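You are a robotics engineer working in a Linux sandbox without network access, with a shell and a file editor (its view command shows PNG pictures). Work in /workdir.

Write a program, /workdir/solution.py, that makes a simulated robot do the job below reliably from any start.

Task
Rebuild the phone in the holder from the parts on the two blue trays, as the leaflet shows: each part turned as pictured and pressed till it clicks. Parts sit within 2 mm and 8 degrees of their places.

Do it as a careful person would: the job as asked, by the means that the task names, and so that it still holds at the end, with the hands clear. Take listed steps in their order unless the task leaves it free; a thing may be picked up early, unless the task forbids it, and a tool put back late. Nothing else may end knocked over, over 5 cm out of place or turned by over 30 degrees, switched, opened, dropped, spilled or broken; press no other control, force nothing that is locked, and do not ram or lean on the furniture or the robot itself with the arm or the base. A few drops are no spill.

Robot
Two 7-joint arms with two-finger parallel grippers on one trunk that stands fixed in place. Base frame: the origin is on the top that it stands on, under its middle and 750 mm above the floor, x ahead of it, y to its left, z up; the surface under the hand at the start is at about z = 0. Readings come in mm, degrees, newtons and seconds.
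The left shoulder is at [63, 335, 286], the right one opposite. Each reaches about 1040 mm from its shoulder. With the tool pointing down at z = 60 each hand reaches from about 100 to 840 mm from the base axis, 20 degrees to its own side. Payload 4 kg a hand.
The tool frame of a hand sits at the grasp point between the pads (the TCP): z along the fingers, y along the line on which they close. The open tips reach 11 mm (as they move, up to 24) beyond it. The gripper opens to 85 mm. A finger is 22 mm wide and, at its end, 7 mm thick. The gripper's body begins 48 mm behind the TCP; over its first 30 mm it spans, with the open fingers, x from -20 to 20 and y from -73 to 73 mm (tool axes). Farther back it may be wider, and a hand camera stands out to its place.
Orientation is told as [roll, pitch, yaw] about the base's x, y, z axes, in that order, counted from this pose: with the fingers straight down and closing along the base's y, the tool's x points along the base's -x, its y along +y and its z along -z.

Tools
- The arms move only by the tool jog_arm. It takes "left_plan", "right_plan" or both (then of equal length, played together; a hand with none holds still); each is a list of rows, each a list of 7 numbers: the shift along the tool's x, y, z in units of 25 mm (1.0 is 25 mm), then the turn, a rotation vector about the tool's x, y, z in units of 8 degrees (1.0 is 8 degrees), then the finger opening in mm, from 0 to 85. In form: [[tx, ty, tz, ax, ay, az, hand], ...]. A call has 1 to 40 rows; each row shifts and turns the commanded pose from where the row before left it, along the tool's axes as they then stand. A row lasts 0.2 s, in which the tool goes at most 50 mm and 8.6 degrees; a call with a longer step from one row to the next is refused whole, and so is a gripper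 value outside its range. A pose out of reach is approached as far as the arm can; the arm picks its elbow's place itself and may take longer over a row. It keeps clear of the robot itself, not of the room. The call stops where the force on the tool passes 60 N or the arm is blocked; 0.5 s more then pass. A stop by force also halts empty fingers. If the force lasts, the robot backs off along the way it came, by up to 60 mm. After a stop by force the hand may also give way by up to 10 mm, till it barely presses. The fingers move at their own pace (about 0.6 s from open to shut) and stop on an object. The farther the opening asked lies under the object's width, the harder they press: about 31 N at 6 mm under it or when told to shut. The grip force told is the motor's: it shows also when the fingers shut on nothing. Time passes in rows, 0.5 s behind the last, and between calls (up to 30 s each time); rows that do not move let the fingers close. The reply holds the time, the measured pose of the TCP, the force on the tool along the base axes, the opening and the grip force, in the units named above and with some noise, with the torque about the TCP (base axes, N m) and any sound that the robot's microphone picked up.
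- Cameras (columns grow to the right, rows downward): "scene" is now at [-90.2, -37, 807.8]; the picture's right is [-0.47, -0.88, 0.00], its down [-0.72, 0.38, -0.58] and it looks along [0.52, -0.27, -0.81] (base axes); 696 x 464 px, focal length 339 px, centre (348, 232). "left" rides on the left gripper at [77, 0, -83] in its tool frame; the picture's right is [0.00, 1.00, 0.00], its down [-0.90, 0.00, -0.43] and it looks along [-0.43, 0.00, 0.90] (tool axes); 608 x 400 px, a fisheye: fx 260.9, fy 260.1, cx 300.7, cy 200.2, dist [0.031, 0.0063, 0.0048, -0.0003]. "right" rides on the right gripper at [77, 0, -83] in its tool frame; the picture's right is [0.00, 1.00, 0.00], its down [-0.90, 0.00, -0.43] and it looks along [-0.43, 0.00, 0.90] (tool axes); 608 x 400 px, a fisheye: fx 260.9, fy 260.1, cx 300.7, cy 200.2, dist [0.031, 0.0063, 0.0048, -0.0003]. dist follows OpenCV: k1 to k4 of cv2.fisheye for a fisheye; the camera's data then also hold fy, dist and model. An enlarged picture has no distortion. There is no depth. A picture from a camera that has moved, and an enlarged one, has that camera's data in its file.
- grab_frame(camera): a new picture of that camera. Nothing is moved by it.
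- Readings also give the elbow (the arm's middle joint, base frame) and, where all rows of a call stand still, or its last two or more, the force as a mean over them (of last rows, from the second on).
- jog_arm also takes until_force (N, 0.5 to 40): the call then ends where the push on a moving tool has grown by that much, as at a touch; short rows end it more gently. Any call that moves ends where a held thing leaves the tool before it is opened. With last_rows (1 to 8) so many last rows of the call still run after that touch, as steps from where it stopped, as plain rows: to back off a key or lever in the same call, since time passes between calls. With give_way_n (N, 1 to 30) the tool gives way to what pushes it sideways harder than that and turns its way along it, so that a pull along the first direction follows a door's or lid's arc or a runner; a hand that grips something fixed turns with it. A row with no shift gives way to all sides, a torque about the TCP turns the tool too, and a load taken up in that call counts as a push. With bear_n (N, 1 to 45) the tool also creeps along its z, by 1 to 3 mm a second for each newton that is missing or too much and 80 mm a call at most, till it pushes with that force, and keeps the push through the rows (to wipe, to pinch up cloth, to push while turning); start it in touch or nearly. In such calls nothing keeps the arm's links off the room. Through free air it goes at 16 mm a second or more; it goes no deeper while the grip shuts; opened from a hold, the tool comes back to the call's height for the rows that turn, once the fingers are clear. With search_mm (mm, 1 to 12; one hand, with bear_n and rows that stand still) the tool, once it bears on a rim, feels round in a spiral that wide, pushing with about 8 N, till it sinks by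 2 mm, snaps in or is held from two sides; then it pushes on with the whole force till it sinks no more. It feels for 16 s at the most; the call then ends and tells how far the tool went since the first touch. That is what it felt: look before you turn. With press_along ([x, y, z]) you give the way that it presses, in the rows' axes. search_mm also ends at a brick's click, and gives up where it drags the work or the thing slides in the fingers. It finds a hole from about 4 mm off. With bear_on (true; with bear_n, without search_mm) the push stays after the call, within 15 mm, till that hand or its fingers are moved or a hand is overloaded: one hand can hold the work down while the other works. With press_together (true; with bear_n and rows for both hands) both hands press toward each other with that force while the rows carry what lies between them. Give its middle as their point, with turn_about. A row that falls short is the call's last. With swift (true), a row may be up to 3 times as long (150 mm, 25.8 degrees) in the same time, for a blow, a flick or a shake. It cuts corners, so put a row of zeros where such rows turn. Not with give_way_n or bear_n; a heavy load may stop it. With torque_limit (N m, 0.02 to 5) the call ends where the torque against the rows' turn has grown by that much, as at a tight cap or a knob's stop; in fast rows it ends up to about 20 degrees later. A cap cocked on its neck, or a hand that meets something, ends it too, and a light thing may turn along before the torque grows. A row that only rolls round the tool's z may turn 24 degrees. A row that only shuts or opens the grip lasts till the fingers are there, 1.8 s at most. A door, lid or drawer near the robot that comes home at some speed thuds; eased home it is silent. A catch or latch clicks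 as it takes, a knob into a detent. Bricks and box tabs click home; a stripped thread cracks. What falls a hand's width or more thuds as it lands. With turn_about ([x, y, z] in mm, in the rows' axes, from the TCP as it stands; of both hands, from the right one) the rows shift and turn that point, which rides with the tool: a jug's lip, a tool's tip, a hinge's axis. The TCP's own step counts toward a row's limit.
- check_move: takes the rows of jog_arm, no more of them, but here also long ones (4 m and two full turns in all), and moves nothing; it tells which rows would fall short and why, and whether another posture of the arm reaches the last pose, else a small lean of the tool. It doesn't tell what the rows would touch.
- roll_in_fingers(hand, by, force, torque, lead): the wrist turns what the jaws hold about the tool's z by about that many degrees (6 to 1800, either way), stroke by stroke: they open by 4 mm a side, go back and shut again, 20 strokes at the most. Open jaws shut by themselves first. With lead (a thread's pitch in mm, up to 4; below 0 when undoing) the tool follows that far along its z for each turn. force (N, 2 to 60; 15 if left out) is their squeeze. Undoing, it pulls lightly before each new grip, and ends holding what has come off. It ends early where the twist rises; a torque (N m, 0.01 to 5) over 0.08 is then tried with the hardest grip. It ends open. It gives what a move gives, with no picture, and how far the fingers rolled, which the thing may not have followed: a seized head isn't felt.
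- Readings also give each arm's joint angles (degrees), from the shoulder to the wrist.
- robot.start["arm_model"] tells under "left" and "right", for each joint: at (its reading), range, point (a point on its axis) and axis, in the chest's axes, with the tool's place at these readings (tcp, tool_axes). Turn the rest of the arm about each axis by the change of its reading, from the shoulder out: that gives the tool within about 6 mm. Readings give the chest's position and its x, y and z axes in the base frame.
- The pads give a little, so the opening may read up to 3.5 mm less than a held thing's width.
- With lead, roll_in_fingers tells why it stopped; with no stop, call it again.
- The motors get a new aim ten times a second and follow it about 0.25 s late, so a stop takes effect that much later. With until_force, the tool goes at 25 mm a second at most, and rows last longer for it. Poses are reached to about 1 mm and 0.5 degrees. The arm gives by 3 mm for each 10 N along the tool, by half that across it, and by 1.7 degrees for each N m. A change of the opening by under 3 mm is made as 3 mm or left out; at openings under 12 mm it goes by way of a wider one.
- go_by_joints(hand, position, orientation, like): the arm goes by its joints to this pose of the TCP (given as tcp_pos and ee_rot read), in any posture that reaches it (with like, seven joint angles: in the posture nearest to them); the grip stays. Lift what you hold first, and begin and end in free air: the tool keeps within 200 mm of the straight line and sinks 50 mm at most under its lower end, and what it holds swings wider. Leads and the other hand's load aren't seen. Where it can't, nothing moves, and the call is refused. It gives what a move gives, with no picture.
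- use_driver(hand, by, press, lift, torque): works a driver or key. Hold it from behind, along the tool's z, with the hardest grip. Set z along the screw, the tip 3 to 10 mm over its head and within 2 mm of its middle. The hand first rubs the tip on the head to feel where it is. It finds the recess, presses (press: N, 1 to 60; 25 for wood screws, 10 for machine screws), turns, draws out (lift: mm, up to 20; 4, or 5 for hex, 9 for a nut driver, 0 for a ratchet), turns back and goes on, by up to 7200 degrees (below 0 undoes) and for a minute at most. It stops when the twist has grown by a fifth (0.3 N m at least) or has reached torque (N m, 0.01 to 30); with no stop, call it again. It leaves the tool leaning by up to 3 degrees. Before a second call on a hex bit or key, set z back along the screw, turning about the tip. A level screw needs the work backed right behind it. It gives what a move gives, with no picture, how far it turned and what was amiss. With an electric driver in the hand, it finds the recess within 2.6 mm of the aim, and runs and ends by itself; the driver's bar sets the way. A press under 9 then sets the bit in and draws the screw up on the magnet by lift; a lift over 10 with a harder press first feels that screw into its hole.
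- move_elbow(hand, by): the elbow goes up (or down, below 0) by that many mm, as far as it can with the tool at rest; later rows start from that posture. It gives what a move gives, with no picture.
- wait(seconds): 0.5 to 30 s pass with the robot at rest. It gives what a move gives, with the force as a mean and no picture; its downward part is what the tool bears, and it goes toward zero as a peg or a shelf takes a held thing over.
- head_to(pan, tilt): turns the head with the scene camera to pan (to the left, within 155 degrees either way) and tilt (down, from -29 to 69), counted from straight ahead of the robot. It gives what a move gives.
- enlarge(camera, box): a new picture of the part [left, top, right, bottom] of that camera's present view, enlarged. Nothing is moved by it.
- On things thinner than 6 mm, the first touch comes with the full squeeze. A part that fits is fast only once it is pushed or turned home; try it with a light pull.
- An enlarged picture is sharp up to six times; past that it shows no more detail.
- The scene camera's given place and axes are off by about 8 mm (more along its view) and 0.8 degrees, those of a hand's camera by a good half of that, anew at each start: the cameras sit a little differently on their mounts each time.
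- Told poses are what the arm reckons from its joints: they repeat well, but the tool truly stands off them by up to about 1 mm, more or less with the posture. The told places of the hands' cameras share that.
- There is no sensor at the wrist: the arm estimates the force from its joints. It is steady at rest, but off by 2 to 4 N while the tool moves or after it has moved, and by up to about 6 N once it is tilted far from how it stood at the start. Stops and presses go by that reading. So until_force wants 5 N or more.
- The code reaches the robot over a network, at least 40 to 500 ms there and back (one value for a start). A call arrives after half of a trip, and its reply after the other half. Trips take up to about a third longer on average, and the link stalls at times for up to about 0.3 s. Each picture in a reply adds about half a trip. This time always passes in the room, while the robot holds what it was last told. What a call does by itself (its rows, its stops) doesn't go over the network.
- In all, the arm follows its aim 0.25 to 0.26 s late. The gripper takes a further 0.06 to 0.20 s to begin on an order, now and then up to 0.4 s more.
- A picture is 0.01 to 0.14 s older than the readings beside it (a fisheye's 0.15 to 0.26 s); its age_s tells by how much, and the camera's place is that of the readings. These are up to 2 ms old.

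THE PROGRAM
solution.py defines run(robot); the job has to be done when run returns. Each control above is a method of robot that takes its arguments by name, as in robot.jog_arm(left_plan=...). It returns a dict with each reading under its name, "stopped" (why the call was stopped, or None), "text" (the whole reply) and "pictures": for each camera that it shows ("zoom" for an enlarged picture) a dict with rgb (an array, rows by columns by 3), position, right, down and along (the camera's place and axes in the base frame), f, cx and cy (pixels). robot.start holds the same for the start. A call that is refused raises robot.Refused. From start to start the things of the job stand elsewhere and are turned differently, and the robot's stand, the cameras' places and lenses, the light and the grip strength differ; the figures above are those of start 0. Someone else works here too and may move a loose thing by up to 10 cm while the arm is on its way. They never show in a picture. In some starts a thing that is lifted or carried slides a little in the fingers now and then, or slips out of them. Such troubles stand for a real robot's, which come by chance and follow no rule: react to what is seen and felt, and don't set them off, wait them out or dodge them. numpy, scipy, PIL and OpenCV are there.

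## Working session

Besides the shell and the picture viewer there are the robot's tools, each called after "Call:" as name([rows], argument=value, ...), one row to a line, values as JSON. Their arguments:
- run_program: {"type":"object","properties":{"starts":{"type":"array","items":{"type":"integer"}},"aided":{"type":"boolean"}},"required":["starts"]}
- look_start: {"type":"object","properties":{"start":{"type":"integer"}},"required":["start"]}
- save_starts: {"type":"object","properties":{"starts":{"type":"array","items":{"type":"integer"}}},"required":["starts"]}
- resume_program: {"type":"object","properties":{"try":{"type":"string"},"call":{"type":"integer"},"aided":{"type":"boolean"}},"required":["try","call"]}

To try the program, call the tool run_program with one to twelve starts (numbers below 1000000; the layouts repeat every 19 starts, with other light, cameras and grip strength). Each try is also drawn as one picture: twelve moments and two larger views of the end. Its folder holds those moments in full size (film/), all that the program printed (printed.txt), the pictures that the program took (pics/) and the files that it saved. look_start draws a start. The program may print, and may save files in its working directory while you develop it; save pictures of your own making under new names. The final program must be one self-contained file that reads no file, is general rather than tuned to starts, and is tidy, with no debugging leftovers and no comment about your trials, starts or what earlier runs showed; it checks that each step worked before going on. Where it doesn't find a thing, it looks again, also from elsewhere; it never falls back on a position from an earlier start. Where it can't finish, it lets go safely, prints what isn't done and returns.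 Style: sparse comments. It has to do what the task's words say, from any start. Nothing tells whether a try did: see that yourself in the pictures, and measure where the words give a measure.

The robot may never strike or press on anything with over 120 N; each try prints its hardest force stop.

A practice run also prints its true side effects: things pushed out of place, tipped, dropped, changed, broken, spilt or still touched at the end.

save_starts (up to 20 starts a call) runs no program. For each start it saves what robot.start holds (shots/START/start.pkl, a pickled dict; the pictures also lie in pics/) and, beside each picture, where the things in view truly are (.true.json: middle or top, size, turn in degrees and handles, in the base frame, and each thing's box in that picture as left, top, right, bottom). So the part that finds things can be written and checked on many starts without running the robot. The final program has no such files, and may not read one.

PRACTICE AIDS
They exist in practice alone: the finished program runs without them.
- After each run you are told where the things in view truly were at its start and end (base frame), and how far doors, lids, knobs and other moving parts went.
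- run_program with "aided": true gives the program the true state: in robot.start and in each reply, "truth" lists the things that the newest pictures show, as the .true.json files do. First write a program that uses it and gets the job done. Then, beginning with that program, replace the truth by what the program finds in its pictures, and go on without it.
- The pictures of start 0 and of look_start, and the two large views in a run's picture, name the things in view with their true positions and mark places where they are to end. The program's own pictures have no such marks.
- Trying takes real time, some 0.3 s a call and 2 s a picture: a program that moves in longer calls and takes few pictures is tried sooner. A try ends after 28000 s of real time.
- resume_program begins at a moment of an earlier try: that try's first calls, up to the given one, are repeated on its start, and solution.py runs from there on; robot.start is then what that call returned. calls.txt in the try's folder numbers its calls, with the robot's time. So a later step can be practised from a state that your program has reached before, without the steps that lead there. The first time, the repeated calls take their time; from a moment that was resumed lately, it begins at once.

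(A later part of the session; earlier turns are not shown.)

```bash
cd /workdir && ls && cat build.sh && wc -l src/*.py && cat src/a_geom.py src/b_model.py
```

```text
ba.py
base.py
build.sh
cl.sh
dev.py
exp.py
exp0.py
final.py
fr.py
kin.py
lg.py
mb.py
mont.py
pics
runs
sh.py
shots
solution.py
src
src_026
start0
tl.py
tmp
tv.py
vis.py
#!/bin/sh
cd /workdir
python - "$@" <<'P'
import glob,sys
s='\n\n'.join(open(f).read().strip('\n')+'\n' for f in sorted(glob.glob('src/*.py')))
open('final.py','w').write(s)
open('solution.py','w').write(s+''.join(open(f).read() for f in sys.argv[1:]))
P
   91 src/a_geom.py
  156 src/b_model.py
  301 src/c_vision.py
  267 src/d_arm.py
  540 src/e_job.py
 1355 total
"""Rebuilds the phone in the holder from the parts on the two blue trays, in the leaflet's order."""
from collections import Counter
from dataclasses import dataclass
from itertools import product

import cv2
import numpy as np
from scipy.spatial.distance import cdist
from scipy.spatial.transform import Rotation


# Poses are 4 x 4 matrices, in millimetres and degrees.

def turn(vector):
    return cv2.Rodrigues(np.radians(np.asarray(vector, float)))[0]


def turn_of(matrix):
    return Rotation.from_matrix(matrix[:3, :3]).as_rotvec(degrees=True)


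def pose(position=(0, 0, 0), axes=None, yaw=0.0):
    out = np.eye(4)
    out[:3, :3] = turn([0, 0, yaw]) if axes is None else axes
    out[:3, 3] = position
    return out


def inverse(a):
    return pose(-a[:3, :3].T @ a[:3, 3], a[:3, :3].T)


def apply(a, points):
    return np.asarray(points, float) @ a[:3, :3].T + a[:3, 3]


def nudged(a, step):
    """The pose shifted along and turned about its own axes."""
    return a @ pose(step[:3], turn(step[3:]))


def difference(a, b):
    d = inverse(a) @ b
    return np.r_[d[:3, 3], turn_of(d)]


def raised(a, height):
    return pose((0, 0, height)) @ a


def at_height(a, z):
    return raised(a, z - a[2, 3])


def bearing(vector):
    return float(np.degrees(np.arctan2(vector[1], vector[0])))


def yaw_of(a):
    return bearing(a[:2, 0])


def levelled(a, z=None):
    return pose((a[0, 3], a[1, 3], a[2, 3] if z is None else z), yaw=yaw_of(a))


def tilt_of(a):
    return float(np.degrees(np.arccos(np.clip(abs(a[2, 2]), 0, 1))))


def wrapped(angle, period=360):
    return (angle + period / 2) % period - period / 2


def square_up(axes):
    u, _, v = np.linalg.svd(np.asarray(axes, float))
    return u @ v




def on_level(place, eye, z):
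    """The pose moved along the line of sight to that height."""
    line = place[:3, 3] - eye
    return pose(line * (z - place[2, 3]) / line[2]) @ place


def turned_like(place, like, period):
    """Of the poses that look the same, the one that is turned most like the given one."""
    apart = yaw_of(inverse(place) @ like)
    return place @ pose(yaw=apart - wrapped(apart, period) if period else apart)
# The things, each as slabs of one colour: x to the phone's right, y to its top, z up from the foot.

def slab(x, y, w, h, corner, low, high=None, fillet=0.0):
    return x, y, w, h, corner, low, low if high is None else high, fillet


def disc(x, y, diameter, low, high=None, fillet=0.0):
    return slab(x, y, diameter, diameter, diameter / 2, low, high, fillet)


def rib(x0, y0, x1, y1):
    return slab((x0 + x1) / 2, (y0 + y1) / 2, x1 - x0 or 1.2, y1 - y0 or 1.2, 0, FLOOR, RIM, 0.9)


FLOOR, RIM = 17.6, 19.6
FAINT = 0.08
EDGE_NOISE = 0.25
HOLDER = [
    slab(0, 0, 81.5, 166, 0.8, 11.8), slab(0, 0, 59, 127, 10.5, RIM),
    *[slab(0, y, 43.5, 15, 1, 12, 18, 0.55) for y in (-72.2, 72.2)],
    *[disc(x, y, 6.15, 20.25) for x in (-12, 12) for y in (-73, 73)]]
RIBS = [
    rib(-24.5, 60.5, -2.5, 60.5), rib(1.5, 58.4, 11.5, 58.4), rib(15.5, 58.9, 23.5, 58.9),
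    rib(1.5, 47.6, 11.5, 47.6), rib(15.5, 47.1, 23.5, 47.1),
    rib(-26.45, 47.5, -26.45, 58.5), rib(-0.5, 47.5, -0.5, 58.5), rib(13.5, 49, 13.5, 57), rib(25.45, 49, 25.45, 57),
    rib(-25, 45.45, 25, 45.45), rib(-26.95, 13.5, -26.95, 43.5), rib(26.95, 13.5, 26.95, 43.5),
    rib(-26.5, 11.45, 25.5, 11.45), rib(-14.45, -38.5, -14.45, 9.5), rib(-26.5, -16.55, -16.5, -16.55),
    rib(-26, -24.6, -17, -24.6), rib(-26, -37.5, -17, -37.5), rib(27.4, -38.5, 27.4, 9.5),
    rib(-24.5, -40.55, 25.5, -40.55), rib(-26.45, -57.5, -26.45, -42.5), rib(6, -57.5, 6, -42.5),
    rib(26.45, -57.5, 26.45, -42.5), rib(-24.5, -59.5, 4, -59.5), rib(8, -59.5, 24.5, -59.5)]
RELIEF = [
    HOLDER[0], slab(0, 0, 59, 127, 10.5, FLOOR), *HOLDER[2:], *RIBS,
    *[s for side in (-1, 1) for s in (
        rib(side * 28.9, -56, side * 28.9, 56), rib(-22, side * 62.9, 22, side * 62.9),
        slab(side * 52.5, 0, 23, 20.4, 0, 0, 5.3), disc(side * 53.7, 0, 10, 5.3, 8))]]
SLABS = {
    "earpiece": [slab(0, 0, 11.95, 8.95, 1.3, 0.2, 4.55, 0.35), slab(0, 0, 9, 5.5, 1.1, 4.55)],
    "front camera": [slab(0, 0, 9.85, 9.85, 0.9, 0.2, 4.5, 0.3), slab(0, 0, 7.5, 7.5, 0.8, 4.6, 5.05),
                     disc(0, 0, 4.1, 5.25)],
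    "rear camera": [slab(0, 0, 23.9, 12.8, 1.6, 0.2, 4.55, 0.35), slab(0, 0, 22.35, 11.35, 1.1, 4.85),
                    disc(-5.5, 0, 8.3, 6.35), disc(-5.5, 0, 6.55, 6.35), disc(6.5, 0, 5.65, 5.75),
                    disc(6.5, 0, 4.4, 5.75), slab(6.5, 0, 7, 7, 0, 4.95)],
    "main board": [slab(0, 0, 52, 32, 2.1, 1, 2.05, 0.1), slab(-10, 5, 24.8, 15.8, 1, 2.1),
                   slab(-10, 5, 22.85, 13.8, 0.4, 2.1), slab(13, 4, 14.9, 18, 0.5, 2.1, 4.1, 0.3),
                   slab(13, 4, 11.7, 14.1, 0, 4.2), disc(-23, 12.5, 3.9, 2.1), disc(23, -12.5, 3.9, 2.1)],
    "shield can": [slab(0, 0, 23.9, 14.9, 1.05, 0.1, 2.35, 0.3), slab(0, 0, 20, 11, 1.1, 2.45),
                   *[disc(x, y, 1, 2.45) for x in (-7, 7) for y in (-3, 3)]],
    "charging board": [slab(0, 0, 30.4, 16.95, 1.55, 1, 2, 0.15), slab(10.4, -7.95, 9, 8, 1.2, 2.4, 5.1, 1.3),
                       disc(-7, -3.5, 4.05, 2, 3.1), slab(6.25, 4.85, 8.5, 0.6, 0, 2.05),
                       slab(6.25, 3.15, 8.5, 0.6, 0, 2.05)],
    "loudspeaker": [slab(0, 0, 18.4, 17, 2.1, 0.1, 5, 0.55), slab(0, -2, 13.9, 9.4, 1.1, 5.2),
                    slab(0, 6.2, 12, 2.5, 0, 5.15)],
    "vibration motor": [disc(0, 0, 10.95, 0.1, 3.95, 0.85), disc(0, 0, 8.5, 4.15)],
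    "sim reader": [slab(0, 0, 11.9, 25.9, 0.8, 0.1, 2.5, 0.2), slab(0, 0, 11.25, 25.3, 0.7, 3.35),
                   *[slab(0, y, 7.1, 7.6, 0, 3.5) for y in (-6.3, 6.3)]],
    "slim battery": [slab(0, 0, 38.9, 49.5, 1.3, 0, 5.1, 0.5), slab(0, 23.15, 39, 3.1, 0, 5.1),
                     slab(14.1, -11.2, 9, 12, 0, 5.1), slab(-12, -17.6, 8, 8, 0, 5.1)],
    "flex strip": [slab(0, 0, 12.1, 57.5, 0, 3.08, 3.4), *[slab(0, y, 12.1, 5, 0, 3.45) for y in (-31.25, 31.25)]],
    "port bracket": [slab(0, 0, 29.9, 10.85, 1.6, 4, 5, 0.2), *[slab(x, 0, 6, 3, 0, 5.05) for x in (-7, 7)]],
    "board cover": [slab(0, 0, 51.1, 31.05, 1.7, 4, 5, 0.3), *[slab(x, 0, 16, 22, 0, 5.15) for x in (-12, 12)],
                    *[slab(x, 0, 10.1, 3.1, 0, 5.15) for x in (-12, 12)]],
    "teal back cover": [slab(0, 0, 60.1, 127.8, 10.5, 0, 5.9, 2.65), slab(-12, 51, 24.6, 12.9, 5, 6.35),
                        disc(5.4, 51.1, 3.85, 6.3)],
}

# A spot (x, y, z, radius) that is redder than its counterpart, on each part that has a wrong way round.
MARKS = {"rear camera": (6.5, 0, 5, 3.5), "main board": (13, 4, 4.2, 5), "charging board": (10.4, -7.95, 5.1, 3),
         "loudspeaker": (0, 6.2, 5.15, 1), "slim battery": (0, 23.15, 5.1, 1), "teal back cover": (-12, 51, 6.35, 4)}
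# The finger pads, wide open, as the hand's camera sees them: x along the tool's y, y along its z.
PADS = [s for side in (-1, 1) for s in (slab(side * 46.35, -19.6, 6.7, 34.4, 0, -11, 11),
                                        slab(side * 47.15, -19.6, 5.1, 34.4, 0, 11.01))]
TRAY, FOOT, PROUD = 5.4, 13.0, 1.0


def fingers(opening):
    return [s for side in (-1, 1) for s in (slab(0, side * (opening / 2 + 3.6), 22, 7.2, 0, 2, 37.5),
                                            slab(0, side * (opening / 2 + 12), 13, 14, 0, 6, 60),
                                            slab(0, side * (opening / 2 + 12), 30, 22, 0, 34, 70))]


@dataclass(eq=False)
class Part:
    name: str
    home: tuple     # its tray, and its pedestal's place there
    seat: tuple     # the middle of its foot in the phone
    period: int     # the turn after which it looks the same; 0 if round
    grips: tuple    # those with room in the phone: the axis along which the fingers close, the shift across
    bite: float     # the height of the fingertips over its foot
    button: tuple = (0, 0)

    def __post_init__(self):
        self.shape = Shape(SLABS[self.name], 0.5)
        self.top = float(self.shape.high.max())
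        _, _, length, breadth, self.corner, under, _, _ = SLABS[self.name][0]
        self.size = np.array([length, breadth])
        self.sole = np.array([(*xy, 0) for xy in product(*[np.linspace(-1, 1, 7) * (half - 0.3 * self.corner)
                                                            for half in self.size / 2])])
        self.pedestal = slab(*self.home[1:], *0.7 * self.size, 0, TRAY, FOOT + (under if under > 2 else 0))
        self.place = None
        self.failures = Counter()

    def slabs_at(self, x, y, z):
        return [np.add(s, (x, y, 0, 0, 0, z, z, 0)) for s in SLABS[self.name]]

    def doubt(self, *spread):
        return [*spread[:5], spread[5] if self.period else 0.01]

    def spare_grips(self):
        """Other ways to take it, for when it lies badly."""
        if self.name == "flex strip":
            return []
        grips = [(axis, shift) for axis in (0, 1) for shift in np.arange(-48, 49, 4)
                 if self.size[axis] < 70 and abs(shift) <= self.size[1 - axis] / 2 - self.corner + 6]
        return [(axis, shift) for axis, shift in grips if self.name != "charging board" or axis == 0 or shift < -6]


def parts_in_order():
    return [
        Part("earpiece", (0, 0, 58), (6.5, 53, FLOOR), 180, ((1, 0),), 1.1),
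        Part("front camera", (0, 60, 58), (19.5, 53, FLOOR), 90, ((1, 4.5),), 1.3),
        Part("rear camera", (0, -62, 58), (-13.5, 53, FLOOR), 360, ((1, 0),), 1.5),
        Part("main board", (1, -80, 42), (0, 28.5, FLOOR), 360, ((0, 0),), -1.3, (-2, 0)),
        Part("shield can", (0, -62, 2), (-10, 33.5, RIM), 180, ((0, 0), (1, 0)), -1.5),
        Part("charging board", (0, 0, 2), (-10.35, -50, FLOOR), 360, ((0, 0),), -1.3, (-2, 0)),
        Part("loudspeaker", (0, 60, 2), (16.15, -50, FLOOR), 360, ((1, 1.5),), 1.5),
        Part("vibration motor", (0, 0, -54), (-21.5, -31, FLOOR), 0, ((0, 0),), 1.0),
        Part("sim reader", (0, -62, -54), (-21.5, -2.5, FLOOR), 180, ((0, 0),), 0.3),
        Part("slim battery", (1, -2.5, 48), (6.5, -14.5, FLOOR), 360, ((0, 3),), 2.0),
        Part("flex strip", (1, -2.5, -42), (-4, -15, RIM), 180, ((0, 29), (0, -29)), 0.3),
        Part("port bracket", (0, 60, -54), (-10.35, -48, RIM), 180, ((0, 0),), 1.7),
        Part("board cover", (1, -80, -42), (0, 28.5, RIM), 180, ((0, 0), (1, 0)), 1.7),
        Part("teal back cover", (1, 78, 4), (0, 0, RIM), 360, ((0, 0),), 0.5)]


class Tray:
    def __init__(self, width, parts):
        self.parts = parts
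        self.plate = slab(0, 0, width, 186, 8.5, 0, TRAY, 1.3)
        self.shape = Shape([self.plate] + [part.pedestal for part in parts], 1.5)
        self.place = None

    def home(self, part):
        return self.place @ pose((*part.home[1:], FOOT))

    def holds(self, part):
        return self.place is None or np.linalg.norm(difference(self.home(part), part.place)[:3]) < 4

    def laden(self):
        return Shape([self.plate] + [s for part in self.parts for s in (
            part.slabs_at(*part.home[1:], FOOT) if self.holds(part) else [part.pedestal])], 1.5)

    def move(self, place):
        riders = [part for part in self.parts if self.holds(part)]
        self.place = levelled(place, 0)
        for part in riders:
            part.place = self.home(part)
```

```bash
cd /workdir && cat src/c_vision.py src/d_arm.py
```

```text
# Seeing

class View:
    """A picture with its camera's pose: the told one, unless a better one is known."""

    def __init__(self, picture, camera=None, screens=()):
        self.rgb, self.screens = picture["rgb"], screens
        axes = square_up(np.array([picture["right"], picture["down"], picture["along"]]).T)
        self.camera = pose(picture["position"], axes) if camera is None else camera
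        self.focal = np.array([picture["f"], picture.get("fy", picture["f"])])
        self.centre = np.array([picture["cx"], picture["cy"]]) - 0.5
        self.dist = picture["dist"] if picture.get("model") == "fisheye" else None
        self.size = np.array(self.rgb.shape[1::-1])
        self.tone = cv2.GaussianBlur(np.sqrt(self.rgb.astype(np.float32) + 6), (0, 0), 0.9)

    def project(self, points, camera=None):
        p = apply(inverse(self.camera if camera is None else camera), points)
        if self.dist is None:
            return p[..., :2] / np.maximum(p[..., 2:], 1) * self.focal + self.centre
        radius = np.maximum(np.linalg.norm(p[..., :2], axis=-1, keepdims=True), 1e-9)
        angle = np.arctan2(radius, p[..., 2:])
        bent = angle * (1 + sum(k * angle ** (2 * i + 2) for i, k in enumerate(self.dist)))
        return p[..., :2] / radius * bent * self.focal + self.centre

    def inside(self, pixels, margin=1):
        return ((pixels >= margin) & (pixels <= self.size - 1 - margin)).all(-1)

    def scale(self, point):
        return self.focal[0] / max(apply(inverse(self.camera), point)[2], 1)

    @staticmethod
    def sample(image, pixels):
        pixels = pixels.astype(np.float32)
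        return cv2.remap(image, pixels[..., 0], pixels[..., 1], cv2.INTER_LINEAR, borderMode=cv2.BORDER_REPLICATE)

    def redness(self, place, x, y, z, radius):
        dx, dy = np.meshgrid(*[np.linspace(-radius, radius, 9)] * 2)
        pixels = self.project(apply(place, np.dstack([x + dx, y + dy, z + 0 * dx])))
        colour = self.sample(self.rgb, pixels).mean((0, 1)) + 5
        return colour[0] / colour.sum()

    def grain(self, middle, reach, cell):
        """How the edges run on the level plane through middle: columns along x, rows along y."""
        steps = np.arange(-int(reach / cell), int(reach / cell) + 1) * cell
        x, y = np.meshgrid(middle[0] + steps, middle[1] + steps)
        pixels = self.project(np.dstack([x, y, np.full_like(x, middle[2])]))
        blur = 0.4 * cell * self.scale(middle)
        image = self.sample(cv2.GaussianBlur(self.tone, (0, 0), blur) if blur > 0.6 else self.tone, pixels)
        gx, gy = (cv2.Sobel(image, cv2.CV_32F, *order, scale=1 / 8) for order in ((1, 0), (0, 1)))
        xx, yy, xy = (gx * gx).sum(2), (gy * gy).sum(2), (gx * gy).sum(2)
        valid = cv2.erode(self.inside(pixels).astype(np.uint8), np.ones((5, 5)))
        weight = valid / (xx + yy + cv2.blur(xx + yy, (7, 7)) + FAINT ** 2)
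        return cv2.GaussianBlur((np.dstack([xx - yy, 2 * xy]) * weight[..., None]).astype(np.float32), (0, 0), 0.6)


class Shape:
    """Points round the outlines of a thing's slabs."""

    def __init__(self, slabs, spacing=0.8):
        self.slabs = np.array(slabs, float)
        rows = []
        for index, (x, y, w, h, corner, low, high, fillet) in enumerate(self.slabs):
            core = np.array([w / 2 - corner, h / 2 - corner])
            for quarter, signs in enumerate(((1, 1), (-1, 1), (-1, -1), (1, -1))):
                normal = np.round([np.cos(quarter * np.pi / 2), np.sin(quarter * np.pi / 2)])
                half = core[1 - quarter % 2] - (0 if corner else 0.3)
                count = int(round(2 * half / spacing)) if half > 0.4 else 0
                for along in (np.arange(count) + 0.5) / max(count, 1) * 2 * half - half:
                    point = normal * [w / 2, h / 2] + along * normal[::-1]
                    rows.append([x + point[0], y + point[1], *normal, low, high, fillet, index])
                count = int(round(corner * np.pi / 2 / spacing))
                for angle in (quarter + (np.arange(count) + 0.5) / max(count, 1)) * np.pi / 2:
                    normal = np.array([np.cos(angle), np.sin(angle)])
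                    point = core * signs + corner * normal
                    rows.append([x + point[0], y + point[1], *normal, low, high, fillet, index])
        rows = np.array(rows)
        self.xy, self.normal, self.low, self.high, self.fillet = rows[:, :2], rows[:, 2:4], *rows[:, 4:7].T
        self.slab = rows[:, 7].astype(int)
        self.radius = np.linalg.norm(self.xy, axis=1).max()

    def silhouette(self, eye):
        """Far sides show their rounded upper edge, near sides their lower one."""
        outward = ((eye[:2] - self.xy) * self.normal).sum(1)
        upward = eye[2] - self.high
        length = np.hypot(outward, upward)
        far = outward < 0
        inset = np.where(far, self.fillet * (1 - upward / length), 0)
        z = np.where(far, self.high - self.fillet * (1 + outward / length), self.low)
        return np.c_[self.xy - inset[:, None] * self.normal, z]

    def template(self, axes, eye, top, cell, half):
        """The outlines as View.grain would show them, turned by axes about the point top."""
        flatten = np.c_[np.eye(2), -eye[:2] / eye[2]] @ axes
        column, row = (np.rint((self.silhouette(eye @ axes + top) - top) @ flatten.T / cell) + half).astype(int).T
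        x, y = flatten[:, :2] @ (self.normal[:, ::-1] * [-1, 1]).T
        grain = np.c_[y * y - x * x, -2 * x * y] / (x * x + y * y + 1e-6)[:, None]
        template = np.zeros((2 * half + 1, 2 * half + 1, 2), np.float32)
        template[row.clip(0, 2 * half), column.clip(0, 2 * half)] = grain
        return template / float(template.any(2).sum())

    def height(self, points, margin):
        """The top of the highest slab within margin of each point."""
        middle, half, corner = self.slabs[:, :2], self.slabs[:, 2:4] / 2, self.slabs[:, 4]
        beyond = np.abs(points[:, None, :2] - middle) - half + corner[:, None]
        distance = np.linalg.norm(beyond.clip(0), axis=2) + beyond.max(2).clip(None, 0) - corner
        return np.where(distance < margin, self.slabs[:, 6], -np.inf).max(1)

    def hides(self, points, eye, grow=0.0, own=None):
        """Which points lie behind one of the solid slabs; own names the slab that each point is on."""
        hidden = np.zeros(len(points), bool)
        for index, (x, y, w, h, corner, low, high, fillet) in enumerate(self.slabs):
            if high - low > 0.3:
                half = np.array([w, h]) / 2 + grow - 0.2 * corner
                ends = np.array([[*([x, y] - half), low], [*([x, y] + half), high + grow - 0.3 * fillet]])
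                with np.errstate(divide="ignore", invalid="ignore"):
                    hits = (ends[:, None] - points) / (eye - points)
                behind = hits.min(0).max(1).clip(1e-3) < hits.max(0).min(1)
                hidden |= behind if own is None else behind & (own != index)
        return hidden


class Edges:
    """The brightness and colour steps across a shape's outlines in one view."""

    def __init__(self, view, shape, place, reach, screens=()):
        eye = view.camera[:3, 3]
        own_eye = apply(inverse(place), eye)
        points = shape.silhouette(own_eye)
        seen = ~shape.hides(points, own_eye, -0.05, shape.slab)
        for screen, screen_place, grow in (*view.screens, *screens):
            back = inverse(screen_place)
            seen &= ~screen.hides(apply(back @ place, points), apply(back, eye), grow)
        pixels = view.project(apply(place, points))
        seen &= view.inside(pixels, 4)
        self.view, self.points, self.pixels, self.slab = view, points[seen], pixels[seen], shape.slab[seen]
        self.scale = view.scale(place[:3, 3])
        self.count = int(seen.sum())
        if not self.count:
            return
        tangent = np.c_[-shape.normal[seen, 1], shape.normal[seen, 0], np.zeros(self.count)]
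        along = view.project(apply(place, self.points + 0.1 * tangent)) - self.pixels
        along /= np.linalg.norm(along, axis=1, keepdims=True)
        self.across = along[:, ::-1] * [1, -1]
        self.span = int(reach * self.scale) + 3
        steps = np.arange(-self.span - 1, self.span + 2)
        grid = self.pixels[:, None] + steps[:, None] * self.across[:, None]
        side = max(1.0, 0.2 * self.scale)
        profile = sum(view.sample(view.tone, grid + k * side * along[:, None]) for k in (-1, 0, 1)) / 3
        self.step = np.linalg.norm(profile[:, 2:] - profile[:, :-2], axis=2) / 2

    def shift(self, place, camera=None):
        """How far each point moves across its outline, in pixels."""
        return ((self.view.project(apply(place, self.points), camera) - self.pixels) * self.across).sum(1)

    def slope(self, place):
        here = self.shift(place)
        return np.array([self.shift(nudged(place, 0.01 * unit)) - here for unit in np.eye(6)]).T / 0.01

    def nearest(self, expected, window):
        """The best step near each expected offset, and how clear it is."""
        step = self.step
        offsets = np.arange(1, step.shape[1] - 1) - self.span
        peak = (step[:, 1:-1] >= step[:, :-2]) & (step[:, 1:-1] > step[:, 2:])
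        closeness = np.exp(-0.5 * ((offsets - expected[:, None]) / window) ** 2)
        best = np.argmax(peak * np.sqrt(step[:, 1:-1]) * closeness, axis=1)
        rows = np.arange(self.count)
        a, b, c = step[rows, best], step[rows, best + 1], step[rows, best + 2]
        found = offsets[best] + np.clip((a - c) / np.minimum(2 * (a - 2 * b + c), -1e-6), -0.5, 0.5)
        return found, peak[rows, best] * b ** 2 / (b ** 2 + FAINT ** 2)


@dataclass
class Sighting:
    place: np.ndarray
    share: float
    count: int


def share(sighting):
    return sighting.share


def vote(edge_sets, shape, place, reach, swing):
    """The shift and turn in the thing's own plane that puts most of its outline on steps."""
    cell = max(0.2, 1.2 / max(e.scale for e in edge_sets), reach / 12)
    shifts = np.arange(-int(reach / cell), int(reach / cell) + 1) * cell
    angle = np.degrees(cell / shape.radius)
    yaws = np.arange(-int(swing / angle), int(swing / angle) + 1) * angle
    grid = np.stack(np.meshgrid(shifts, shifts, yaws), -1).reshape(-1, 3)
    score = np.zeros(len(grid))
    for e in edge_sets:
        some = slice(None, None, 1 + e.count // 300)
        strength = e.step[some] / (e.step[some] + 2 * FAINT)
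        strength = cv2.GaussianBlur(strength, (0, 1), max(0.5, 0.4 * cell * e.scale))
        strength -= 0.7 * cv2.GaussianBlur(strength, (0, 1), max(3, 2 * cell * e.scale))
        index = np.rint(grid @ e.slope(place)[some][:, [0, 1, 5]].T).astype(int) + e.span
        score += strength[np.arange(len(strength)), index.clip(0, 2 * e.span)].sum(1) * some.step
    x, y, yaw = grid[np.argmax(score)]
    return nudged(place, [x, y, 0, 0, 0, yaw])


def fit(views, shape, guess, doubt, reach=0.0, swing=0.0, screens=()):
    """Refines a pose. doubt is the spread allowed round the guess along and about each of its axes."""
    def edges(at, width):
        return [e for e in (Edges(v, shape, at, width, screens) for v in views) if e.count]

    place = guess
    while reach > 0.4:
        sets = edges(place, 1.5 * reach + np.radians(swing) * shape.radius)
        if sets:
            place = vote(sets, shape, place, reach, swing)
        reach, swing = (reach / 4, swing / 3) if reach > 2 else (0, 0)
    for window in (0.5, 0.3, 0.2):
        sets = edges(place, 2 * window)
        if not sets:
            return Sighting(place, 0.0, 0)
        for _ in range(4):
            matrix = np.diag(1 / np.square(doubt))
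            pull = -matrix @ difference(guess, place)
            agreement = []
            for e in sets:
                width = max(window * e.scale, 5 * window)
                here = e.shift(place)
                found, clear = e.nearest(here, width)
                miss = found - here
                agreement.append(clear * np.clip(1 - (miss / (1.5 * width)) ** 2, 0, 1) ** 2)
                slope = e.slope(place)
                weight = agreement[-1] / (EDGE_NOISE * max(e.scale, 5)) ** 2
                matrix += slope.T * weight @ slope
                pull += slope.T @ (weight * miss)
            place = nudged(place, np.linalg.solve(matrix, pull))
    agreement = np.concatenate(agreement)
    return Sighting(place, float(agreement.mean()), len(agreement))


def candidates(views, shape, middle, reach, attitudes, count=1, depth=0.0, cells=(0.0, 2.0)):
    """Poses within reach of middle where the edges run as the shape's do. Two views tell the height as well."""
    cell = float(np.clip(max(shape.radius / 18, 0.8 / views[0].scale(middle)), *cells))
    top = np.array([0, 0, np.median(shape.high)])
    half = int(shape.radius / cell) + 4
    fields = [view.grain(middle + top, reach + half * cell, cell) for view in views]
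    eyes = [view.camera[:3, 3] - middle - top for view in views]
    rises = np.linspace(-depth, depth, 41)
    shifts = np.rint(np.outer(rises, eyes[0][:2] / eyes[0][2] - eyes[-1][:2] / eyes[-1][2]) / cell).astype(int)
    span = np.abs(shifts).max()
    line = np.zeros((2 * span + 1, 2 * span + 1), np.uint8)
    line[span + shifts[:, 1], span + shifts[:, 0]] = 1

    def scores(axes):
        return [cv2.matchTemplate(field, shape.template(axes, eye, top, cell, half), cv2.TM_CCORR)
                for field, eye in zip(fields, eyes)]

    best = np.full(np.array(fields[0].shape[:2]) - 2 * half, -1.0, np.float32)
    best_turn = np.zeros(best.shape, int)
    for index, axes in enumerate(attitudes):
        maps = scores(axes)
        score = (maps[0] + cv2.dilate(maps[-1], line)) / 2
        best_turn[score > best] = index
        best = np.maximum(best, score)
    found = []
    for _ in range(count):
        row, column = np.unravel_index(np.argmax(best), best.shape)
        axes = attitudes[best_turn[row, column]]
        rise = rises[np.argmax(np.pad(scores(axes)[-1], span)[row + span + shifts[:, 1], column + span + shifts[:, 0]])]
        spot = np.r_[(np.array([column, row]) - len(best) // 2) * cell, 0]
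        spot += (eyes[0] - spot) * rise / eyes[0][2]
        found.append((float(best[row, column]), pose(middle + top + spot - axes @ top, axes)))
        cv2.circle(best, (int(column), int(row)), half // 3, -1, -1)
    return found


def turns(yaws, steepest=0.0, step=1.0):
    """Each of the yaws at each tilt up to the steepest."""
    steps = np.arange(-int(steepest / step), int(steepest / step) + 1) * step
    tilts = [turn([x, y, 0]) for x in steps for y in steps if np.hypot(x, y) <= steepest]
    return [tilt @ turn([0, 0, yaw]) for tilt in tilts for yaw in yaws]


def right_way_round(views, part, sightings):
    def merit(seen):
        if part.name not in MARKS:
            return seen.share
        return seen.share + 6 * np.mean([view.redness(seen.place, *MARKS[part.name]) for view in views])
    return max(sightings, key=merit)


def recognise(views, part, spot, reach):
    """Where the part may be, however it leans, with the best fit first."""
    shape = part.shape
    steepest = min(60, np.degrees(np.arctan(14 / part.size.min())) + 14)
    rough = turns(np.arange(0, part.period or 1, 8), steepest, 14)
    slight = turns(np.arange(-6, 7, 3) if part.period else [0], 13, 4)
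    found = []
    for _, place in candidates(views, shape, spot, reach, rough, 4, 12, (max(0.8, shape.radius / 13), 9)):
        ways = []
        for flip in (0, 180) if part.name in MARKS else (0,):
            near = [place[:3, :3] @ nudge @ turn([0, 0, flip]) for nudge in slight]
            _, closer = candidates(views, shape, place[:3, 3], 3 + shape.radius / 13, near, 1, 5)[0]
            ways.append(fit(views, shape, closer, part.doubt(3, 3, 3, 8, 8, 5)))
        found.append(right_way_round(views, part, ways))
    return sorted(found, key=share, reverse=True)
# Moving

DOWN = np.diag([-1.0, 1.0, -1.0])
PAD = 11.0
ROOM = 118.0
MAST = np.linspace([-20, 0, 0], [-50, 0, 800], 16)
SPARE = np.array([8, 8, 8, 1.2, 8, 8, 8])
LANDING = np.diag(np.repeat([0.3, 0.15], 3) ** 2)


class Trouble(Exception):
    """A step went wrong and may be tried again."""


class Lost(Exception):
    """The job can't go on."""


def tip_length(opening):
    """The fingertips swing on an arc, so their reach beyond the TCP changes with the opening."""
    return np.sqrt(57.5 ** 2 - (opening / 2 - 5.5) ** 2) - 33.1


def tool_at(tips, opening):
    return tips @ pose((0, 0, -tip_length(opening)))


def backed(tool, height):
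    """The tool moved up by that much, but not across its fingers."""
    up = np.array([0, 0, 1]) - tool[2, 1] * tool[:3, 1]
    return pose(up / up[2] * height) @ tool


class Chain:
    """An arm's kinematics, from the robot's own model."""

    def __init__(self, start, side):
        model = start["arm_model"][side]
        chest = pose(start["chest position"], square_up(np.array(start["chest axes"]).T))
        self.at = np.array(model["at"])
        self.limits = np.array(model["range"]).T
        self.points = apply(chest, model["point"])
        self.axes = np.array(model["axis"]) @ chest[:3, :3].T
        self.axes /= np.linalg.norm(self.axes, axis=1, keepdims=True)
        self.tool = chest @ pose(model["tcp"], square_up(np.array(model["tool_axes"]).T))
        self.shoulder = self.points[1]

    def forward(self, joints):
        carried, points, axes = np.eye(4), [], []
        for point, axis, change in zip(self.points, self.axes, joints - self.at):
            points.append(apply(carried, point))
            axes.append(carried[:3, :3] @ axis)
            spin = turn(axis * change)
            carried = carried @ pose(point - spin @ point, spin)
        return carried @ self.tool, np.array(points), np.array(axes)

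    def follow(self, joints, target, free=np.ones(7), rounds=3):
        """The nearest joint angles for the target, or None."""
        for _ in range(rounds + 1):
            tool, points, axes = self.forward(joints)
            spin = cv2.Rodrigues(target[:3, :3] @ tool[:3, :3].T)[0].ravel()
            miss = np.r_[(target[:3, 3] - tool[:3, 3]) / 300, spin]
            if np.abs(miss).max() < 2e-3:
                return joints
            jacobian = np.c_[np.cross(axes, tool[:3, 3] - points) / 300, axes].T * free
            step = np.degrees(jacobian.T @ np.linalg.solve(jacobian @ jacobian.T + 1e-5 * np.eye(6), miss))
            joints = joints + step * min(1, 30 / np.abs(step).max())
        return None

    def posture(self, target):
        """Joint angles with the elbow straight up, or None."""
        joints = np.array([0.0, 35, 0, 100, 0, 45, 0])
        wrist, elbow = apply(target, [0, 0, -300]) - self.shoulder, self.forward(joints)[1][3] - self.shoulder
        joints[0] = wrapped(bearing(wrist) - bearing(elbow)) * self.axes[0, 2]
        joints[6] = difference(self.forward(joints)[0], target)[5]
        joints = self.follow(joints, target, np.array([1, 1, 0, 1, 1, 1, 1]), 20)
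        return None if joints is None else wrapped(joints)

    def allows(self, joints):
        return joints is not None and (joints > self.limits[0] + 8).all() and (joints < self.limits[1] - SPARE).all()

    def skeleton(self, joints):
        tool, points, _ = self.forward(joints)
        corners = [points[1] * [1, 1, 0], points[1], points[3], points[5], apply(tool, [0, 0, -60])]
        return np.vstack([np.linspace(a, b, 8) for a, b in zip(corners, corners[1:])] + [apply(tool, [55, 0, -90])])

    def staging(self, place):
        """A pose well above this one, where the arm is free to turn."""
        x, y, _ = place[:3, 3] - self.shoulder
        radius = np.hypot(x, y)
        xy = self.shoulder[:2] + np.array([x, y]) * np.clip(radius, 250, 640) / radius
        return pose((*xy, max(place[2, 3], 170)), place[:3, :3])

    def between(self, a, b, step=45, swing=8):
        """Poses along the way from a to b, bent round the shoulder."""
        ends = [p[:3, 3] - self.shoulder for p in (a, b)]
        first, last = (np.array([np.hypot(*end[:2]), bearing(end), end[2]]) for end in ends)
        spin = difference(a, b)[3:]
        length = np.linalg.norm((last - first) * [1, np.radians(max(first[0], last[0])), 1])
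        count = max(1, int(np.ceil(max(length / step, np.linalg.norm(spin) / swing))))
        poses = []
        for t in np.arange(1, count + 1) / count:
            radius, angle, height = first + t * (last - first)
            poses.append(pose(self.shoulder + turn([0, 0, angle]) @ [radius, 0, height], a[:3, :3] @ turn(t * spin)))
        return poses


class Arm:
    def __init__(self, robot, side):
        self.robot, self.side = robot, side
        self.outward = 1 if side == "left" else -1
        self.chain = Chain(robot.start, side)
        self.reply = robot.start
        self.opening = 85.0
        self.lookout = self.rest = self.tcp
        self.start_afresh()
        self.neighbour, self.front = None, np.inf
        self.levels = []
        self.clicked = False
        self.whole = View(robot.grab_frame(camera=side)["pictures"][side])
        self.mount = inverse(self.tcp) @ self.whole.camera

    def reading(self, name):
        return np.array(self.reply[f"{self.side}_{name}"], float)

    @property
    def tcp(self):
        axes = Rotation.from_euler("xyz", self.reading("ee_rot"), degrees=True).as_matrix()
        return pose(self.reading("tcp_pos"), axes @ DOWN)

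    @property
    def tips(self):
        return self.tcp @ pose((0, 0, tip_length(self.width)))

    @property
    def width(self):
        return float(self.reading("gripper_width"))

    @property
    def gripping(self):
        return self.opening > 0 and self.reading("gripper_force") > 5

    def reaches(self, targets, joints=None):
        """Whether the arm gets through the targets, clear of the other arm and with its elbow over the work."""
        here, joints = (self.aim, self.reading("joint angles")) if joints is None else (targets[0], joints)
        lane = max(self.outward * self.chain.shoulder[1], self.outward * self.rest[1, 3]) + 15
        for target in targets:
            if np.linalg.norm(difference(here, target)[3:]) > 135:
                return False
            for step in self.chain.between(here, target, 70, 15):
                joints = self.chain.follow(joints, step)
                if not self.chain.allows(joints):
                    return False
                skeleton = self.chain.skeleton(joints)
                x, y, z = skeleton.T
                if ((self.outward * y[:20]).max() > lane or cdist(skeleton, self.neighbour).min() < ROOM
                        or ((x - 0.4 * z > self.front) & (z < 330)).any()):
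                    return False
            here = target
        return True

    def start_afresh(self):
        """Rows count from the robot's commanded pose, which isn't told: sent is its estimate, spread the doubt."""
        self.aim = self.sent = self.tcp
        self.spread = LANDING

    def play(self, poses, **options):
        """Runs through the poses, one a row, and tells why it stopped, if it did."""
        for first in range(0, len(poses), 40):
            path = [self.sent] + poses[first:first + 40]
            rows = [[*map(float, difference(a, b) / np.repeat([25, 8], 3)), float(self.opening)]
                    for a, b in zip(path, path[1:])]
            self.reply = self.robot.jog_arm(**{f"{self.side}_plan": rows}, **options)
            back = inverse(path[-1]) @ self.sent
            carry = np.kron(np.eye(2), back[:3, :3])
            carry[:3, 3:] = np.radians(np.cross(back[:3, 3], back[:3, :3].T).T)
            self.spread = carry @ self.spread @ carry.T + LANDING / 30
            self.aim = self.sent = path[-1]
            self.clicked |= any(word in self.reply["text"] for word in ("snap", "click"))
            if self.reply["stopped"]:
                return self.reply["stopped"]
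        return None

    def go(self, *targets, step=45, swing=8):
        poses = [self.aim]
        for target in targets:
            poses += self.chain.between(poses[-1], target, step, swing)
        stopped = self.play(poses[1:] + poses[-1:])
        if stopped:
            self.start_afresh()
            raise Trouble(f"the {self.side} arm was stopped ({stopped})")
        miss = difference(self.sent, self.tcp)
        if np.linalg.norm(miss[:3]) > 6:
            raise Trouble(f"the {self.side} arm fell short of its aim")
        gain = self.spread @ np.linalg.inv(self.spread + LANDING)
        self.sent = nudged(self.sent, gain @ np.clip(miss, -1.5, 1.5))
        self.spread = self.spread - gain @ self.spread

    def settle(self, target, leeway, tries=12):
        """Each move ends a little off, so hop back until the readings are within leeway, in the tool's axes."""
        self.go(target)
        for attempt in range(tries):
            if (np.abs(difference(target, self.tcp)[:3]) <= np.array(leeway) * (1 + attempt / tries)).all():
                return
            self.go(raised(target, 2.5), target)

    def swing_to(self, target):
        turned = Rotation.from_matrix(target[:3, :3] @ DOWN).as_euler("xyz", degrees=True)
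        self.reply = self.robot.go_by_joints(hand=self.side, position=target[:3, 3].tolist(),
                                             orientation=turned.tolist(), like=self.chain.posture(target).tolist())
        self.start_afresh()
        if self.reply["stopped"]:
            raise Trouble(f"the {self.side} arm was stopped ({self.reply['stopped']})")

    def travel(self, targets):
        """Goes to the first target, changing posture on the way if the later ones need that."""
        high = [self.chain.staging(targets[0])] if self.aim[2, 3] > 150 else []
        if self.reaches(high + targets):
            return self.go(*high, targets[0])
        self.go(self.chain.staging(self.aim))
        self.swing_to(self.chain.staging(targets[0]))
        self.go(targets[0])

    def retire(self, place):
        if np.linalg.norm(self.aim[:3, 3] - place[:3, 3]) > 10:
            if self.aim[2, 3] < 150:
                self.go(at_height(self.aim, max(self.aim[2, 3], 70)), self.chain.staging(self.aim))
            if self.reaches([place]):
                return self.go(place)
            self.swing_to(place)

    def grip(self, opening):
        self.opening = float(np.clip(opening, 0, 85))
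        self.play([self.sent] * 2)

    def lower(self, depth, force, briskly=0.0):
        """Goes down until the push has grown by force; tells whether it did."""
        top = self.aim
        drops = np.r_[np.arange(briskly, 0, -4)[::-1], np.arange(max(briskly, 0) + 1, depth + 1)]
        stopped = self.play([backed(top, -drop) for drop in drops], until_force=force)
        if stopped:
            self.aim = self.sent = backed(top, self.tcp[2, 3] - top[2, 3])
        return bool(stopped)

    def look(self, point, reach):
        """An enlarged picture of all within reach of point."""
        whole, camera = self.whole, self.tcp @ self.mount
        middle = whole.project(point, camera)
        half = np.clip(whole.focal[0] * np.arctan(reach / np.linalg.norm(point - camera[:3, 3])), 50, 195)
        middle = np.clip(middle, half, whole.size - half)
        box = np.rint(np.r_[middle - half, middle + half]).astype(int).tolist()
        screen = Shape(fingers(self.width), 30), self.tips @ pose(axes=DOWN), 0.8
        return View(self.robot.enlarge(camera=self.side, box=box)["pictures"]["zoom"], camera, [screen])

    def calibrate(self):
        """Finds how the camera sits on its mount from where it sees the open fingers."""
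        self.grip(85)
        pads, frame = Shape(PADS, 0.5), pose((0, 0, tip_length(85)), np.roll(np.eye(3), 1, axis=0))
        view = self.look((self.tcp @ frame)[:3, 3], 68)
        view.camera, view.screens = inverse(frame) @ self.mount, ()
        guesses = [candidates([view], pads, np.array([0, 0, z]), 25, [np.eye(3)], cells=(0.5, 0.5))[0]
                   for z in np.arange(-15, 15, 0.75)]
        guesses.sort(key=lambda guess: -guess[0])
        seen = max((fit([view], pads, place, [5, 5, 5, 0.4, 0.4, 0.4], 1) for _, place in guesses[:4]), key=share)
        if seen.share > 0.72:
            self.mount = frame @ inverse(seen.place) @ view.camera
        return seen.share > 0.72
```

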